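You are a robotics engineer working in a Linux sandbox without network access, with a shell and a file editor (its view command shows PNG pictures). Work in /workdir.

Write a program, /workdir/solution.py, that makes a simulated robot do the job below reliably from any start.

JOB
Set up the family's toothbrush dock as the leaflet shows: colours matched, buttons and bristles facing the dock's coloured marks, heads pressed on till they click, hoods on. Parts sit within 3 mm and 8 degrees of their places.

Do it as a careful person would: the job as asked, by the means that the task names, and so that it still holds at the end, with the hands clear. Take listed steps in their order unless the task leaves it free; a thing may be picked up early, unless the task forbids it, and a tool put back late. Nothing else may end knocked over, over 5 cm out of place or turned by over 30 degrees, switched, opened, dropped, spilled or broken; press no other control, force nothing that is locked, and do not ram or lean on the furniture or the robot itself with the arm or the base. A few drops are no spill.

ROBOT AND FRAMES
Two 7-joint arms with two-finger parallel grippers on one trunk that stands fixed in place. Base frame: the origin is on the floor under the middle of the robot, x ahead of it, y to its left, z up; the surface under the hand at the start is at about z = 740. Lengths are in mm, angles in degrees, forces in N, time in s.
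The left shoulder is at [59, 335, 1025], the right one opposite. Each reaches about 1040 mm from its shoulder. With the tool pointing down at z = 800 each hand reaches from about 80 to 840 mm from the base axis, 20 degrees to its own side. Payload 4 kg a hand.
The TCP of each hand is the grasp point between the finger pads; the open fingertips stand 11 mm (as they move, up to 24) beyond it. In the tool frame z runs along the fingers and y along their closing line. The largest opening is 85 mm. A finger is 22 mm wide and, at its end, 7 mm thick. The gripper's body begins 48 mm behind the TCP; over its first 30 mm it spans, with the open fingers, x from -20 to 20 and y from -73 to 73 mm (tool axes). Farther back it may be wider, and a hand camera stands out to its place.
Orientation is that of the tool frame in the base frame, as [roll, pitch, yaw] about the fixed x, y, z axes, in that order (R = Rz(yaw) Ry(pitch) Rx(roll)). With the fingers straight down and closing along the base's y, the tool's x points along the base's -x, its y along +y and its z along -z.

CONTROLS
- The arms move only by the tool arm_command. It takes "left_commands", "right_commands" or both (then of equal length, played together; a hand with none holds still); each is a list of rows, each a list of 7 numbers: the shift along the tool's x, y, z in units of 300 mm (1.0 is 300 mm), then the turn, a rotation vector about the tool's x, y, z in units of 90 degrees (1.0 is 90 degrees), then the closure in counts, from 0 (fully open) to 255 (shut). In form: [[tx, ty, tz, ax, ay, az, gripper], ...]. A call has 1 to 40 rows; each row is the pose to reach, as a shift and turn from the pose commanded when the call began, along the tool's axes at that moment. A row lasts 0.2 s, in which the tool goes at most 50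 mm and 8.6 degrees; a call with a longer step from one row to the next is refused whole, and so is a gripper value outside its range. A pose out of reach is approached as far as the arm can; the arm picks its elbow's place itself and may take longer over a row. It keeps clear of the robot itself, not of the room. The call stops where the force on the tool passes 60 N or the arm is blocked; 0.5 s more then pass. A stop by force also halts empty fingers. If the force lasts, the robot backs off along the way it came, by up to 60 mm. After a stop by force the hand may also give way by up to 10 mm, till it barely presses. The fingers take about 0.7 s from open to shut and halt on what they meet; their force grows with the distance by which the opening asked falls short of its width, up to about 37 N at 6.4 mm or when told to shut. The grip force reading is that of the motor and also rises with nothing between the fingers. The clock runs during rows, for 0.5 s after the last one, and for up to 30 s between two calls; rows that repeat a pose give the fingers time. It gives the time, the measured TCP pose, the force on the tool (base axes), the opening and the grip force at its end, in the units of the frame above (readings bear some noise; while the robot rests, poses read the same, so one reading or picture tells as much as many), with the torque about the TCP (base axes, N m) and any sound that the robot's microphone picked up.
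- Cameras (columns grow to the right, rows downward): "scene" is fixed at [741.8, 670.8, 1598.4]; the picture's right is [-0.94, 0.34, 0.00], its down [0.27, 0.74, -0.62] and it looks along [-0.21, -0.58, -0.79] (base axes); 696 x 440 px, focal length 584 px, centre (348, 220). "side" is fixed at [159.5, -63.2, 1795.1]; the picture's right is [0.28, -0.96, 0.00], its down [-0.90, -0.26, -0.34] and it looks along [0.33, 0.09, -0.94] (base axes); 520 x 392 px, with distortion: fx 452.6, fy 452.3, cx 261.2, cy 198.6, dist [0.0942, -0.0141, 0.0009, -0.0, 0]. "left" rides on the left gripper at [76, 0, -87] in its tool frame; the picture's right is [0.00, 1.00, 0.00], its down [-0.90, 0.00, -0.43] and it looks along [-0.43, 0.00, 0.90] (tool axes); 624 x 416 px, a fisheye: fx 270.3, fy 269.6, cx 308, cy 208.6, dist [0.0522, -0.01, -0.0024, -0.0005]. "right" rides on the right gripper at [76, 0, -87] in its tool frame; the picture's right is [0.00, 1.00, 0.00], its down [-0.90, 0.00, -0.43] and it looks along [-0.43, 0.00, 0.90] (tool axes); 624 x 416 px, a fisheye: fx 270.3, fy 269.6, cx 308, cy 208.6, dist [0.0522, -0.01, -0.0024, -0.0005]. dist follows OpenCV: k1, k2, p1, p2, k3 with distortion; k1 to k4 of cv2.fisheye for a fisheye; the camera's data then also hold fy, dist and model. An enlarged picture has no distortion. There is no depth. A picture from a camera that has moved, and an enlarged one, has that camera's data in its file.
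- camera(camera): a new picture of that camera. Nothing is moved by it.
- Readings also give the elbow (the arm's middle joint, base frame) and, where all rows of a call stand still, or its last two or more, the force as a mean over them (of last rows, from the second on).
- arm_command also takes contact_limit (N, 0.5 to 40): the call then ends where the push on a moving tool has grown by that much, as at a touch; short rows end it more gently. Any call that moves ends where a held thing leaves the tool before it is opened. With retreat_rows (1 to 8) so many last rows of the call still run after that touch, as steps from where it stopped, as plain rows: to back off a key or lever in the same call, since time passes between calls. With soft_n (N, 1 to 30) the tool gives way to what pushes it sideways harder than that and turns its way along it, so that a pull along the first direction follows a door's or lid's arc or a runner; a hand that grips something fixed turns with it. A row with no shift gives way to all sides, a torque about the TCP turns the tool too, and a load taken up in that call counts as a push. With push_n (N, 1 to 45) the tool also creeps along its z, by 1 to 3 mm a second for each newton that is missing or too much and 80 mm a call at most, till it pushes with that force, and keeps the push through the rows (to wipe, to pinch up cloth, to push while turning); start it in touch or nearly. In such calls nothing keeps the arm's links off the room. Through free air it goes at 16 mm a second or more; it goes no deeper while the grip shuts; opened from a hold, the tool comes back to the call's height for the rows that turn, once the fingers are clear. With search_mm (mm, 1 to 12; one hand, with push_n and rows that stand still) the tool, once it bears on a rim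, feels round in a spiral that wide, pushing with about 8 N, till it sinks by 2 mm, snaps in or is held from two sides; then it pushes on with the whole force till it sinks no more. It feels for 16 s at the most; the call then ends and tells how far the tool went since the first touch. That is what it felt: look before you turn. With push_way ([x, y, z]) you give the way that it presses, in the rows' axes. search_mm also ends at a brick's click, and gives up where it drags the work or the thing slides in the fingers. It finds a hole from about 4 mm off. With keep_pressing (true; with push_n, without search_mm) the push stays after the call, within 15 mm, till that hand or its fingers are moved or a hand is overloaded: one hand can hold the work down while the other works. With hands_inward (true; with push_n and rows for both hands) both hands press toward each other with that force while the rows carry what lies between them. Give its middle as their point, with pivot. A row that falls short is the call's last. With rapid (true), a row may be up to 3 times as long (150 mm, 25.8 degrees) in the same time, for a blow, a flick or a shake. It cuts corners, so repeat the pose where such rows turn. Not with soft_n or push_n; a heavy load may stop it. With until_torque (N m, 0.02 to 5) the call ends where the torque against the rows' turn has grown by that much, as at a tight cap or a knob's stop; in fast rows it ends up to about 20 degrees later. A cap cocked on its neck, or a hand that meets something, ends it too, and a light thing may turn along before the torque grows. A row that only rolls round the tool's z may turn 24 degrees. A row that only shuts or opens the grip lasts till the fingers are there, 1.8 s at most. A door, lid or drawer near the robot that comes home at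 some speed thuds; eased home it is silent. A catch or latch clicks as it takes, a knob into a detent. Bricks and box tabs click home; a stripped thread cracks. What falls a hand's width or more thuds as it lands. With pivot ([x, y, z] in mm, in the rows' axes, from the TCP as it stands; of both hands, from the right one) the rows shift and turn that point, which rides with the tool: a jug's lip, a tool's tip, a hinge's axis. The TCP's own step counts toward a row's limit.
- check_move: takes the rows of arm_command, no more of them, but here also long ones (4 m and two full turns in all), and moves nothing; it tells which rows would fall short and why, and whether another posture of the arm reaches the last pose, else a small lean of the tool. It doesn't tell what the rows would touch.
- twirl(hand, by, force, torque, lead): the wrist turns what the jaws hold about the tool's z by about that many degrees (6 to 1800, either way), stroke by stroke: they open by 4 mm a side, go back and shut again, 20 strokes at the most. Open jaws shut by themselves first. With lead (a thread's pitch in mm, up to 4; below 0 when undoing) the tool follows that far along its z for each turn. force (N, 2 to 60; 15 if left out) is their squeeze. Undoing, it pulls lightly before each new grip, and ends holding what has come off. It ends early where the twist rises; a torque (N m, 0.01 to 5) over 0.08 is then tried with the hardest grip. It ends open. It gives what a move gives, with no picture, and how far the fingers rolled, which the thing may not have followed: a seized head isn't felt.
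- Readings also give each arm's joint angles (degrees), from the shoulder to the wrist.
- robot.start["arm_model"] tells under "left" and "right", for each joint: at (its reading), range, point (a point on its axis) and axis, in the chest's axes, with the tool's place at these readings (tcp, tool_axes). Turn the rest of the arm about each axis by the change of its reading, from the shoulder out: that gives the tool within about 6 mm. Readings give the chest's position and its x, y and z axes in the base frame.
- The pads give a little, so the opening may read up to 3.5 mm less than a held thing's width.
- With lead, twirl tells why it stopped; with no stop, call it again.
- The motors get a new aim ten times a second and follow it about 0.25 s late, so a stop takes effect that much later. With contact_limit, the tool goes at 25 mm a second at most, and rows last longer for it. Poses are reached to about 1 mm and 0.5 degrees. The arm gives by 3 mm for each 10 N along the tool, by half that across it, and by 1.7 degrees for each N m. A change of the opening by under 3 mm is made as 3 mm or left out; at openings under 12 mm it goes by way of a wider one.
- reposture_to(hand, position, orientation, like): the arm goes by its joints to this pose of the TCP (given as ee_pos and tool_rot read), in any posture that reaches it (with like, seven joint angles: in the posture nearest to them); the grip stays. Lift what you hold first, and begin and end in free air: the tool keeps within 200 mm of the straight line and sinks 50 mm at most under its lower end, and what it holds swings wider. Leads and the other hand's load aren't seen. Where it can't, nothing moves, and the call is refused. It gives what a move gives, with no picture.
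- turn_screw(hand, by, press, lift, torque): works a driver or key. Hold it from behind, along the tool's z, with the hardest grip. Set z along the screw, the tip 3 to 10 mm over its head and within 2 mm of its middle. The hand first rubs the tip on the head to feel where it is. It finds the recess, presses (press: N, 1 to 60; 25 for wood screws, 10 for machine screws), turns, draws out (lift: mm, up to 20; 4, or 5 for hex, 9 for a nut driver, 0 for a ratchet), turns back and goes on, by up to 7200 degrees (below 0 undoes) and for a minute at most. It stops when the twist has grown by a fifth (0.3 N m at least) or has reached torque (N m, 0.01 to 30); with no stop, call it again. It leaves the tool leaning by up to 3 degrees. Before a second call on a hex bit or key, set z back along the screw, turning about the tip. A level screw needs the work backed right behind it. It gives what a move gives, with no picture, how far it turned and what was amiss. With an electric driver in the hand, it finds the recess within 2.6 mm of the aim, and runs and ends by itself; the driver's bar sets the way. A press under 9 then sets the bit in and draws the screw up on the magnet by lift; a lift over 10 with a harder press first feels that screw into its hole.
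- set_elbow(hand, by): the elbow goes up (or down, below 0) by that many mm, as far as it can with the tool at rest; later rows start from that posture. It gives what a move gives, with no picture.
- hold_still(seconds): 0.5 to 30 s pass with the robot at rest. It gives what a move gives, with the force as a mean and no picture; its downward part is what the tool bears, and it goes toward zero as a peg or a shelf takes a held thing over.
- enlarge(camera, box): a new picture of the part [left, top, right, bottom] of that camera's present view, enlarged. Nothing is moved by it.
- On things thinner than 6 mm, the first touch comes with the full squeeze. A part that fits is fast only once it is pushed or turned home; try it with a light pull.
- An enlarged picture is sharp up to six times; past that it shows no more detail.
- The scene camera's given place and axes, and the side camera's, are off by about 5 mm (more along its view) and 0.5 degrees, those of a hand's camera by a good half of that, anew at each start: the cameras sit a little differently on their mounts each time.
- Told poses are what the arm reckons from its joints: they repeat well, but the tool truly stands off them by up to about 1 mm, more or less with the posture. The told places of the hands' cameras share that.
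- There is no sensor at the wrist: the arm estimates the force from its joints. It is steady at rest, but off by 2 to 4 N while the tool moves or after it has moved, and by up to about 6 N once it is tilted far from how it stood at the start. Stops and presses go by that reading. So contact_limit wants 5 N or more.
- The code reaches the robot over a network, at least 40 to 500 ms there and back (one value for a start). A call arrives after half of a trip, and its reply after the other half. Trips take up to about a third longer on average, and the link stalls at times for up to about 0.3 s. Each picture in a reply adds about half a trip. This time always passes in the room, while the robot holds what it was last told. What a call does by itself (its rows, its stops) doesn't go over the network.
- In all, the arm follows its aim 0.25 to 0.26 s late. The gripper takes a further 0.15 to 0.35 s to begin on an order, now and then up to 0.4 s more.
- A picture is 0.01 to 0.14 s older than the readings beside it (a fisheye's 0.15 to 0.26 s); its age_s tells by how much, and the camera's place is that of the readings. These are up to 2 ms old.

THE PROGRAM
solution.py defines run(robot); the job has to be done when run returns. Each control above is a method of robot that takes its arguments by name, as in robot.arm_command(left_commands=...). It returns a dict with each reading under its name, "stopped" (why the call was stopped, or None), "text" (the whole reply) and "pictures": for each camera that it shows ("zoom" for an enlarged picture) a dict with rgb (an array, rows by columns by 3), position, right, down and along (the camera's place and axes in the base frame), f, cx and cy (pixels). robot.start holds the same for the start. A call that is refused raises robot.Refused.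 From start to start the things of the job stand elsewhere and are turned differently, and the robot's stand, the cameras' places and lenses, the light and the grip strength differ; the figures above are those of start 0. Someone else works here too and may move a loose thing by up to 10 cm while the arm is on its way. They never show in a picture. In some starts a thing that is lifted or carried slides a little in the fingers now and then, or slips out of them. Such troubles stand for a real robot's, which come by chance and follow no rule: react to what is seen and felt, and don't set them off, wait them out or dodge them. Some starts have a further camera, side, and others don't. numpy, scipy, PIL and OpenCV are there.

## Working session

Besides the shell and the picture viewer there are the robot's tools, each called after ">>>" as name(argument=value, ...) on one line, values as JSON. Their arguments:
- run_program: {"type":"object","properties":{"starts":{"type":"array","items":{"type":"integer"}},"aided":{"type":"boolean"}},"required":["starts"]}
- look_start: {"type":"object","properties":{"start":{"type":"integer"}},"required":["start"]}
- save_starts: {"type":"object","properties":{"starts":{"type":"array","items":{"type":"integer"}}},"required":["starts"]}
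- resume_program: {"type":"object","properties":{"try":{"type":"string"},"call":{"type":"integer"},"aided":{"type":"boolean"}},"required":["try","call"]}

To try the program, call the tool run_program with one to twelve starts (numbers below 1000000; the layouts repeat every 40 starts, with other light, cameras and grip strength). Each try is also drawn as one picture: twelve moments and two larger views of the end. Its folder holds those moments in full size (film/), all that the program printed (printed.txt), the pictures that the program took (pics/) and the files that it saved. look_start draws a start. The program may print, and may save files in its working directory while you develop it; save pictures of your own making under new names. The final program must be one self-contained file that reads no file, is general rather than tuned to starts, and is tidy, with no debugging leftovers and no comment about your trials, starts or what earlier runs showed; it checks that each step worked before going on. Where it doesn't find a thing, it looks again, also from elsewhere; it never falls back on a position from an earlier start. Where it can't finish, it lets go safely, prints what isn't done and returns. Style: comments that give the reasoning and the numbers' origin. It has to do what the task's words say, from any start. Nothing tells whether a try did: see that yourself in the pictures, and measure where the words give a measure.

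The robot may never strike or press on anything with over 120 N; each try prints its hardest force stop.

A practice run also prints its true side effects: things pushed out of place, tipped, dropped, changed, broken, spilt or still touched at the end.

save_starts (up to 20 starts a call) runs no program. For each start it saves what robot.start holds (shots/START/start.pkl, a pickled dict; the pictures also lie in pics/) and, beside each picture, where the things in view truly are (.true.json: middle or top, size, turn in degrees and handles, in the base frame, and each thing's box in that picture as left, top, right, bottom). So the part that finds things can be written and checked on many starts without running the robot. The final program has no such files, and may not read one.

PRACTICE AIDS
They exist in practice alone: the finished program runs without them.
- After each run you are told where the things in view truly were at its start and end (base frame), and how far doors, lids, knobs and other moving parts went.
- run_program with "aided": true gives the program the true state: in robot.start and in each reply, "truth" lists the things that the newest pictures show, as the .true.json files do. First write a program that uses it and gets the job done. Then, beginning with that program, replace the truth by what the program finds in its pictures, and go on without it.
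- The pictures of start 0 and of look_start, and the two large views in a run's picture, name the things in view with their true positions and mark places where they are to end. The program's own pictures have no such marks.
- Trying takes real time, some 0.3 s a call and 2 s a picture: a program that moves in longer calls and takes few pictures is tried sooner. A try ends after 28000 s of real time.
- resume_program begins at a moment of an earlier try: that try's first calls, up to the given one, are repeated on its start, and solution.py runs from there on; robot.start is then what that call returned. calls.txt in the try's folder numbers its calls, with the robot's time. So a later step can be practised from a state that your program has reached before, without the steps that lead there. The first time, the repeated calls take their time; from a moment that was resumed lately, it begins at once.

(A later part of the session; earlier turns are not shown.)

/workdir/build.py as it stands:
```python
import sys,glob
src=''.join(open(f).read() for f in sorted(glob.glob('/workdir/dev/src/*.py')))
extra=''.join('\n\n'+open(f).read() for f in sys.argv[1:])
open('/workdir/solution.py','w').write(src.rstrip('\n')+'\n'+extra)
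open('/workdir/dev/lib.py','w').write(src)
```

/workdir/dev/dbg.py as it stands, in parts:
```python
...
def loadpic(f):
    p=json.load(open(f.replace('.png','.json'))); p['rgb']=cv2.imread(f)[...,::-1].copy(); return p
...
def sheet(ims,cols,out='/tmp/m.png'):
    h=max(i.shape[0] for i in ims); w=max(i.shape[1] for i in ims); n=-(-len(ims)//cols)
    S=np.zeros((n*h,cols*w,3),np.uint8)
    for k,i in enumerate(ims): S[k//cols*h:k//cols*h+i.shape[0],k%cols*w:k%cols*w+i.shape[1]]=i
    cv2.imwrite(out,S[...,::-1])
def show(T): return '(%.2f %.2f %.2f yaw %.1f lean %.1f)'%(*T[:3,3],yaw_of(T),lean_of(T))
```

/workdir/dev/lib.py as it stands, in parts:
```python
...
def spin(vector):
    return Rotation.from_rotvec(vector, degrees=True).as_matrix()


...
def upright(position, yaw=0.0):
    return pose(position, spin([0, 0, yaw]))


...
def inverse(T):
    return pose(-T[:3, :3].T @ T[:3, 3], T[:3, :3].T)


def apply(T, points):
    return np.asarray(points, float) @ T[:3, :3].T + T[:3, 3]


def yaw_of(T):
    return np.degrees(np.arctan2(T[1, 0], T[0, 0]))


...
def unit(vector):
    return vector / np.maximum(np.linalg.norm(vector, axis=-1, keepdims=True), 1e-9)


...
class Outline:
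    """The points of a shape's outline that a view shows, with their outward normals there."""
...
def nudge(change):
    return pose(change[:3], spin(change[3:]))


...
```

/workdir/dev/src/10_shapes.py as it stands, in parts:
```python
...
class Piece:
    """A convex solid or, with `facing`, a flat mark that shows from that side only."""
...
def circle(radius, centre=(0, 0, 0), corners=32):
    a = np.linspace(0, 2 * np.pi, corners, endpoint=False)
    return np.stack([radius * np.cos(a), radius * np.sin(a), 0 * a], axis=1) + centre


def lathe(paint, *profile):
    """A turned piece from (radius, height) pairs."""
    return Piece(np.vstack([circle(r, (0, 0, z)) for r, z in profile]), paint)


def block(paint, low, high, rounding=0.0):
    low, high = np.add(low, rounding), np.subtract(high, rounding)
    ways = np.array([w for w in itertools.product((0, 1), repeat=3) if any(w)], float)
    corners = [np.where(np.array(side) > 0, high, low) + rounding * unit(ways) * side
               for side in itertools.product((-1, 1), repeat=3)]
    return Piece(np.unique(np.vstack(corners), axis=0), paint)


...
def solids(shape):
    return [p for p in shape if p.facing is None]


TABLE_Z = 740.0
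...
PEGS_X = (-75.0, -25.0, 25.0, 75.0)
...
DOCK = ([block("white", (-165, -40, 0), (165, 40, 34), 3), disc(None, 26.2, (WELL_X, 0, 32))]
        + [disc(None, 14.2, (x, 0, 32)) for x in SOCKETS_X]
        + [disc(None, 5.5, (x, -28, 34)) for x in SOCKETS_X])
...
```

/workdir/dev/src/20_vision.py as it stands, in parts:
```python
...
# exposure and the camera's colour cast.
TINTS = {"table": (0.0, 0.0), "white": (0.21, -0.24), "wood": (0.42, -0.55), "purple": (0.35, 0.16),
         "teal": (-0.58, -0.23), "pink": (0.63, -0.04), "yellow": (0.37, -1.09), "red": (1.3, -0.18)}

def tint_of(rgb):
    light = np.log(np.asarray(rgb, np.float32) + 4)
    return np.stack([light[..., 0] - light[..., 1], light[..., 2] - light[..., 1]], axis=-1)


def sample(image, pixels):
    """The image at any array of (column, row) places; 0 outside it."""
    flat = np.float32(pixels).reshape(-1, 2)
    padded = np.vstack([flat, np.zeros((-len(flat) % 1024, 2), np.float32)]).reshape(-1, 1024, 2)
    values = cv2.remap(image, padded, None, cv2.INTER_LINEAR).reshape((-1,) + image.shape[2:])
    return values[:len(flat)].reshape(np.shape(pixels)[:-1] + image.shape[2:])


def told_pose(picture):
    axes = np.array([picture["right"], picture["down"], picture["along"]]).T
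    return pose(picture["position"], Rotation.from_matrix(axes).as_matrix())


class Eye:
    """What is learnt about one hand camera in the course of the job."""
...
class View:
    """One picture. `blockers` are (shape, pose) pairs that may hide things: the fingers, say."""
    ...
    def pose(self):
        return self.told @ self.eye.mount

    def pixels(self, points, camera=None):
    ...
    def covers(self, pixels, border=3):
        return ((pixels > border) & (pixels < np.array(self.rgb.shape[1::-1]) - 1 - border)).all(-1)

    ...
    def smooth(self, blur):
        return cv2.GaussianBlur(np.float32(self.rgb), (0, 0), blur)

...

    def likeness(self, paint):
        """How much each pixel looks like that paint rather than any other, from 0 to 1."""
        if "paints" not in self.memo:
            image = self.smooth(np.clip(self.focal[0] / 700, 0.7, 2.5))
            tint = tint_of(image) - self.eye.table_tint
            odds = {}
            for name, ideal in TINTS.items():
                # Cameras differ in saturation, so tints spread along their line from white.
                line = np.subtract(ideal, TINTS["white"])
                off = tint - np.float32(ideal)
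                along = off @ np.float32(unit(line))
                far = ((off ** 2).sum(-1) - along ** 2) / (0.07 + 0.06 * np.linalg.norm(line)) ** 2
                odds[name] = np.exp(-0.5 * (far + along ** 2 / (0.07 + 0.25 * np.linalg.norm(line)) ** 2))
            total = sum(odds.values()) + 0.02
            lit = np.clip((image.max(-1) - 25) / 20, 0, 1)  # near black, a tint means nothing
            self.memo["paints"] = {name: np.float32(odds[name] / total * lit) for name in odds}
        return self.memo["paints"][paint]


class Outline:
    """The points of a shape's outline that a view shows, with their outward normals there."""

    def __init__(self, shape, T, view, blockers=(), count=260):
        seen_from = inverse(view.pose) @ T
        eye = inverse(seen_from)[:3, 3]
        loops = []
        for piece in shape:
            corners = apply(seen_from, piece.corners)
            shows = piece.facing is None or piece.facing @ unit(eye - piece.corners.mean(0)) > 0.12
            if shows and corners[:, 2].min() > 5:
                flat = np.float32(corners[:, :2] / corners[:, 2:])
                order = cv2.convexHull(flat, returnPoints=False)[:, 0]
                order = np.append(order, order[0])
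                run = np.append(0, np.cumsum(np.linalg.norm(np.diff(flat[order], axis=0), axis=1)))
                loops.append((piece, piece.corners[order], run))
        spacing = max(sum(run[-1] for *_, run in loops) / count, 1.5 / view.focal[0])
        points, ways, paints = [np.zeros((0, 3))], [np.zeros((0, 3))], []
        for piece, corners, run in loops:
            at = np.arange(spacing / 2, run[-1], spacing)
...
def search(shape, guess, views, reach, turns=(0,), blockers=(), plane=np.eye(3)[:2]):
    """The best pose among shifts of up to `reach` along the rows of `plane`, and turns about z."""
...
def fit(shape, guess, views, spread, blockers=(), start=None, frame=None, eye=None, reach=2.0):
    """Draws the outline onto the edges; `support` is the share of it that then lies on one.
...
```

```bash
cd /workdir && python3 - <<'E'
s=open('dev/src/20_vision.py').read()
a=s.index('TINTS = {'); b=s.index('def tint_of')
s=s[:a]+'''TINTS = {"white": (0.19, -0.22), "wood": (0.37, -0.52), "purple": (0.33, 0.18), "teal": (-0.6, -0.2),
         "pink": (0.6, -0.04), "yellow": (0.35, -0.95), "red": (1.15, -0.15)}


'''+s[b:]
a=s.index('    def likeness'); b=s.index('class Outline')
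s=s[:a]+'''    def likeness(self, paint):
        """How much each pixel looks like that paint, or like the "table", from 0 to 1."""
        if paint not in self.memo:
            image = self.smooth(np.clip(self.focal[0] / 700, 0.6, 2.5))
            tint = tint_of(image) - np.float32(self.eye.table_tint)
            if paint == "table":
                like = np.exp(-0.5 * (tint ** 2).sum(-1) / 0.1 ** 2)
            else:
                # Blur mixes a small thing with the table, so any tint on the way to the paint counts.
                full = np.linalg.norm(TINTS[paint])
                along = np.maximum(tint @ np.float32(unit(np.array(TINTS[paint]))), 0)
                aside = ((tint ** 2).sum(-1) - along ** 2) / (0.035 + 0.18 * along) ** 2
                like = np.interp(along / full, (0.15, 0.6, 1.5, 2.1), (0, 1, 1, 0)) * np.exp(-0.5 * aside)
            self.memo[paint] = np.float32(like * np.clip(image.max(-1) / 15 - 1, 0, 1))  # black has no tint
        return self.memo[paint]

    def shade(self):
        """Log brightness in green against the surroundings."""
        if "shade" not in self.memo:
            green = np.ascontiguousarray(self.rgb[..., 1])
            self.memo["shade"] = np.log((green + np.float32(4)) / (cv2.medianBlur(green, 61) + np.float32(4)))
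        return self.memo["shade"]

    def open_pixels(self):
        """1 where the picture shows the room, 0 on the fingers and at a fisheye's dim rim."""
        if "open" not in self.memo:
            mask = np.zeros(self.rgb.shape[:2], np.uint8)
            radius = 1.1 * self.focal[0] if self.bend is not None else 2000
            cv2.circle(mask, np.int32(self.centre), int(radius), 1, -1)
            for shape, T in self.blockers:
                for piece in solids(shape):
                    corners = np.int32(np.clip(self.pixels(apply(T, piece.corners)), -3000, 3000))
                    cv2.fillConvexPoly(mask, cv2.convexHull(corners), 0)
            self.memo["open"] = np.float32(cv2.erode(mask, np.ones((9, 9), np.uint8)))
        return self.memo["open"]


'''+s[b:]
open('dev/src/20_vision.py','w').write(s)
s=open('dev/src/10_shapes.py').read()
s+='''def fingertip_z(opening):
    """How far the tips stand beyond the TCP: each finger swings on a link of 57 mm."""
    return 11 + np.sqrt(57.15 ** 2 - (opening / 2 - 5.3) ** 2) - 43.4


def finger_shape(opening):
    """Both fingers with their linkages, in the tool frame."""
    tip, inner = fingertip_z(opening), opening / 2
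    pad = [(11, inner, tip), (11, inner + 7, tip), (11, inner, tip - 38), (11, inner + 7, tip - 38)]
    back = [(7.5, inner + 7, tip - 2), (7.5, inner + 13, tip - 14), (7.5, inner + 7, tip - 38),
            (7.5, inner + 14, tip - 38)]
    link = [(13.5, inner, tip - 38), (13.5, inner + 17, tip - 36), (20, 6, -58), (20, 52 + inner / 2, -52),
            (20, 6, -80), (20, 52 + inner / 2, -80)]
    return [Piece([(sx * x, side * y, z) for x, y, z in corners for sx in (-1, 1)], "black")
            for corners in (pad, back, link) for side in (-1, 1)]


# Palm, cable box, camera, camera bracket and wrist, in the tool frame.
HAND_BODY = [block("black", (-20, -30, -80), (20, 30, -48)), lathe("black", (39, -72), (46, -150)),
             block("black", (-54, -24, -112), (-28, 24, -68)), block("black", (40, -24, -128), (102, 24, -74)),
             block("white", (30, -50, -178), (82, 50, -112)), lathe("white", (48, -150), (50, -350))]


'''
open('dev/src/10_shapes.py','w').write(s)
E
cat > dev/src/30_survey.py <<'E'
# ---------------------------------------------------------------------------------------------
# Finding things: wide pictures are laid onto level planes over the table. What really lies in a
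# plane falls on the same cells from every viewpoint, and the median over the views keeps it.
# ---------------------------------------------------------------------------------------------

CELL = 3.0
GRID = np.stack(np.meshgrid(np.arange(200, 1200, CELL), np.arange(-750, 750, CELL), indexing="ij"), axis=-1)


def footprint(T, half_x, half_y):
    """The cells within a rectangle that is centred on pose T."""
    local = (GRID - T[:2, 3]) @ T[:2, :2]
    return (np.abs(local[..., 0]) < half_x) & (np.abs(local[..., 1]) < half_y)


def near(T, radius):
    return np.linalg.norm(GRID - T[:2, 3], axis=-1) < radius


def stencil(reach, yaw=0.0):
    """Local x and y of the cells round a point, for a thing turned by `yaw`."""
    line = np.arange(-(reach // CELL), reach // CELL + 1) * CELL
    local = np.stack(np.meshgrid(line, line, indexing="ij"), axis=-1) @ spin([0, 0, yaw])[:2, :2]
    return local[..., 0], local[..., 1]


def mean_over(chart, cells):
    return cv2.filter2D(chart, -1, np.float32(cells / cells.sum()), borderType=cv2.BORDER_CONSTANT)


def peaks(score, count, apart, least):
    """Up to `count` places of the highest scores, as upright poses on the table."""
    score, found = score.copy(), []
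    while len(found) < count and score.max() > least:
        found.append(upright([*GRID[np.unravel_index(score.argmax(), score.shape)], TABLE_Z]))
        score[near(found[-1], apart)] = -1
    return found


def best_turn(score_at, turns, least):
    """The pose of the highest score over all places and turns; None if it is under `least`."""
    best = None
    for yaw in turns:
        score = score_at(yaw)
        if score.max() > least:
            least, best = score.max(), peaks(score, 1, 0, least)[0] @ upright((0, 0, 0), yaw)
    return best


class Survey:
    def __init__(self, views):
        self.views, self.planes = list(views), {}
        stack = self.layers(lambda view: view.likeness("table"), 0)
        self.bare = np.float32(np.nan_to_num(stack).max(axis=0))  # some view shows the table there

    def layers(self, image_of, height):
        """Each view's image on the plane at that height over the table; nan where it shows none."""
        if height not in self.planes:
            points = np.dstack([GRID, np.full(GRID.shape[:2], TABLE_Z + height)])
            self.planes[height] = [np.float32(view.pixels(points)) for view in self.views]
        return np.array([np.where(sample(view.open_pixels(), at) > 0.99, sample(image_of(view), at), np.nan)
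                         for view, at in zip(self.views, self.planes[height])])

    def median(self, image_of, height):
        stack = np.sort(self.layers(image_of, height), axis=0)
        count = np.isfinite(stack).sum(axis=0, keepdims=True)
        middle = [np.take_along_axis(stack, i, 0)[0] for i in (np.maximum(count - 1, 0) // 2, count // 2)]
        return np.float32(np.nan_to_num(np.mean(middle, axis=0)))

    def paint(self, paint, height):
        """Pink and red differ in little but lightness, so they are charted together."""
        names = ("pink", "red") if paint in ("pink", "red") else (paint,)
        return self.median(lambda view: np.max([view.likeness(n) for n in names], axis=0), height)

    def lightness(self, T, height):
        weight = self.paint("red", height) * near(T, 12) + 1e-9
        return np.sum(weight * self.median(View.shade, height)) / weight.sum()

    def slab(self, paint, height, half_x, half_y):
        """A rectangle of that paint with table all round it; its yaw is known but for a half turn."""
        chart = self.paint(paint, height)

        def score_at(yaw):
            x, y = stencil(half_x + 30, yaw)
            out = np.maximum(np.abs(x) - half_x, np.abs(y) - half_y)
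            return mean_over(chart, out < 0) * (1 - mean_over(chart, (out > 3) & (out < 18))) \\
                * mean_over(self.bare, (out > 10) & (out < 28))

        return best_turn(score_at, np.arange(0, 180, 2.0), 0.25)

    def leaflet(self):
        """The one patch of that size where no view shows the table, with table before and beside it."""

        def score_at(yaw):
            x, y = stencil(290, yaw)
            under = (np.abs(x) < 212) & (y > 0) & (y < 110)
            before = (np.abs(x) < 212) & (y < 0) & (y > -25)
            beside = (np.abs(x) > 216) & (np.abs(x) < 245) & (y > -25) & (y < 60)
            return (1 - mean_over(self.bare, under)) ** 2 * mean_over(self.bare, before) \\
                * mean_over(self.bare, beside)

        return best_turn(score_at, np.arange(-150, -29, 2.0), 0.3)  # it faces the robot

    def posts(self, paint, count, free):
        """Standing handles: the paint shows at every height over one spot."""
        charts = [self.paint(paint, height) for height in (20, 50, 80, 112)]
        score = mean_over(np.float32(np.mean(charts, axis=0)), np.hypot(*stencil(12)) < 10)
        return peaks(score * free, count, 30, 0.4)

    def spots(self, paint, height, radius, count, free):
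        """Small things: a patch of the paint with none round it."""
        chart, r = self.paint(paint, height), np.hypot(*stencil(radius + 14))
        score = mean_over(chart, r < radius) - mean_over(chart, (r > radius + 5) & (r < radius + 11))
        return peaks(score * free, count, 2 * radius, 0.1)

    def cups(self, count, free):
        """The beaker has the table's tint, but its rim is light round a dark inside."""
        shade, r = self.median(View.shade, 80), np.hypot(*stencil(45))
        shade = np.clip(shade, -0.6, 0.25)
        score = mean_over(shade, np.abs(r - 26.5) < 2.2) - mean_over(shade, r < 22)
        return peaks(score * mean_over(self.paint("table", 80), r < 34) * free, count, 50, 0.06)


E
sed -i 's/\\\\$/\\/' dev/src/30_survey.py; python3 build.py
cat > /tmp/sv.py <<'E'
import sys; sys.path.insert(0,'/workdir/dev')
from dbg import *
MOUNT=pose((76,0,-87),np.array([[0,1,0],[-0.9030,0,-0.4297],[-0.4297,0,0.9030]]).T)
ims=[]
for s in (0,2,5,6,7,10,13,17):
    L=pickle.load(open(f'/workdir/runs/010_start{s}/log.pkl','rb'))
    TT={(t['name'],tuple(t['centre'])):t for e in L for t in e['truth']}
    def err(T,name,off=0):
        if T is None: return 'NONE'
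        c=min([c for n,c in TT if name in n],key=lambda c:np.hypot(*(T[:2,3]-c[:2]))); return '%.0f'%np.hypot(*(T[:2,3]-c[:2]))
    V=[];Z={}
    for h in ('right','left'):
        eye=Eye(); E=[e for e in L if e['hand']==h]
        W=[View(e['pic'],eye,[(finger_shape(85)+HAND_BODY[:1],told_pose(e['pic'])@inverse(MOUNT))]) for e in E]
        g=np.stack(np.meshgrid(np.arange(350,750,10),np.arange(-400,400,10),[740]),-1).reshape(-1,3)
        tt=np.vstack([tint_of(sample(v.smooth(1),p[v.covers(p)&(p[:,1]<240)])) for v,p in [(v,v.pixels(g)) for v in W[:4]]]); eye.table_tint=np.median(tt,0)
        V+=W[:4];Z[h]=(eye,W[4:])
    t0=time.time(); S=Survey(V); D=S.slab('white',34,165,40); lf=S.leaflet()
    rs=[fit(DOCK,search(DOCK,D@upright((0,0,0),a),Z['left'][1][:1],8),Z['left'][1][:1],(5,5,3,.1,.1,3),reach=4) for a in(0,180)]
    D=max(rs,key=lambda r:r.support).pose
    for h in Z: D=fit(DOCK,upright([*D[:2,3],740],yaw_of(D)),Z[h][1],(5,5,.5,.1,.1,3),eye=Z[h][0],reach=6).pose
    S=Survey(V); R=S.slab('wood',16,100,23)
    free=~footprint(D,168,43)&~footprint(R,103,26)&~footprint(lf@pose((0,100,0)),216,105)&(cv2.erode(cv2.morphologyEx(np.uint8(S.bare>.5),cv2.MORPH_CLOSE,np.ones((25,25))),np.ones((3,3)))>0)
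    o=[f'dock {err(D,"dock")} {rs[0].support:.2f}/{rs[1].support:.2f}',f'leaf {show(lf)}','rack '+'/'.join(err(R@pose((x,0,0)),'head') for x in PEGS_X)]
    H={p:S.posts(p,2 if p=='red' else 1,free) for p in('teal','red','yellow')}
    for p in H:
        for T in H[p]: free&=~near(T,20)
    H['red'].sort(key=lambda T:S.lightness(T,40)); o+=['H '+' '.join(err(T,n+' toothbrush h') for T,n in zip(H['teal']+H['red']+H['yellow'],('teal','red','pink','yellow')))]
    G={p:S.spots(p,6,9,2 if p=='red' else 1,free) for p in('teal','red','yellow')}
    G['red'].sort(key=lambda T:S.lightness(T,6)); o+=['R '+' '.join(err(T,n+' collar') for T,n in zip(G['teal']+G['red']+G['yellow'],('teal','red','pink','yellow')))]
    o+=['hood '+' '.join(err(T,'hood') for T in S.spots('purple',16,11,5,free)),'cup '+' '.join(err(T,'beaker') for T in S.cups(2,free))]
    print(s,' | '.join(o),round(time.time()-t0,1))
    im=np.dstack([S.median(lambda v:np.float32(v.rgb[...,k]),6) for k in range(3)]); im[~free]*=0.5
    ims.append(np.uint8(im[::-1,::-1]))
sheet(ims,4)
E
python3 /tmp/sv.py
```

```text
0 dock 1 0.56/0.99 | leaf (788.00 -165.00 740.00 yaw -86.0 lean 0.0) | rack 97/47/3/3 | H 7 12 14 15 | R 3 0 3 2 | hood 1 3 2 3 | cup 4 573 9.7
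2 dock 1 0.56/0.99 | leaf (773.00 -378.00 740.00 yaw -94.0 lean 0.0) | rack 98/48/5/5 | H 9 9 13 7 | R 1 1 2 1 | hood 1 1 3 2 | cup 2 299 8.8
5 dock 0 0.98/0.56 | leaf (800.00 -339.00 740.00 yaw -76.0 lean 0.0) | rack 101/51/4/5 | H 7 11 17 9 | R 2 2 2 1 | hood 1 2 2 1 22 | cup 1 334 8.6
6 dock 1 0.56/1.00 | leaf (746.00 -174.00 740.00 yaw -102.0 lean 0.0) | rack 98/48/3/3 | H 11 11 6 3 | R 1 1 1 2 | hood 3 2 4 3 | cup 0 751 8.6
7 dock 2 0.56/1.00 | leaf (935.00 -288.00 740.00 yaw -84.0 lean 0.0) | rack 96/46/6/6 | H 4 10 9 5 | R 1 1 2 1 | hood 3 1 3 1 20 | cup 2 694 8.9
10 dock 1 0.98/0.55 | leaf (812.00 -195.00 740.00 yaw -104.0 lean 0.0) | rack 98/49/4/4 | H 14 18 10 3 | R 1 5 2 1 | hood 3 2 2 1 | cup 2 326 9.0
13 dock 0 1.00/0.52 | leaf (839.00 -255.00 740.00 yaw -80.0 lean 0.0) | rack 97/47/5/6 | H 7 9 13 9 | R 4 0 1 2 | hood 1 1 2 2 | cup 1 220 8.4
17 dock 1 0.99/0.56 | leaf (746.00 -153.00 740.00 yaw -94.0 lean 0.0) | rack 99/49/3/4 | H 12 14 13 6 | R 1 1 2 3 | hood 5 3 4 7 16 | cup 0 351 8.4
```

```bash
cd /workdir && cat > /tmp/f.py <<'E'
import sys; sys.path.insert(0,'/workdir/dev')
from dbg import *
MOUNT=pose((76,0,-87),np.array([[0,1,0],[-0.9030,0,-0.4297],[-0.4297,0,0.9030]]).T)
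def wire(v,shape,T,k=1):
    im=cv2.resize(np.uint8(255*(v.rgb/255.)**0.6),None,fx=k,fy=k,interpolation=cv2.INTER_CUBIC)
    for i,p in enumerate(shape):
        l=Outline([p],T,v,count=150)
        for q in l.pixels: cv2.circle(im,tuple(np.int32((q+.5)*k)),1,[(255,0,0),(0,255,0),(255,255,0),(0,255,255)][i//2%4],-1)
    return im
L=pickle.load(open(f'/workdir/runs/010_start7/log.pkl','rb')); eye=Eye(); eye.mount=nudge([-2.28,0.15,-0.76,-0.03,-0.05,-0.59])
ims=[]
for i in (14,):
    v=View(L[i]['pic'],eye); ims.append(wire(v,finger_shape(85),v.told@inverse(MOUNT)))
v=View(L[11]['pic'],eye); ims.append(wire(v,finger_shape(85)+HAND_BODY[:1],v.told@inverse(MOUNT),2)[208:,:624])
eye=Eye(); eye.mount=nudge([0.26,-0.86,-3.94,-0.04,0.33,0.34])
v=View(loadpic('/workdir/runs/007_start0/pics/056_zoom.png'),eye); ims.append(wire(v,finger_shape(16.7),v.told@inverse(MOUNT)))
for n in ('005','008','010'):
    ims.append(cv2.imread(f'/workdir/runs/006_start0/pics/{n}_zoom.png')[...,::-1])
sheet(ims,3)
E
python3 /tmp/f.py
```

```text
(no output)
```

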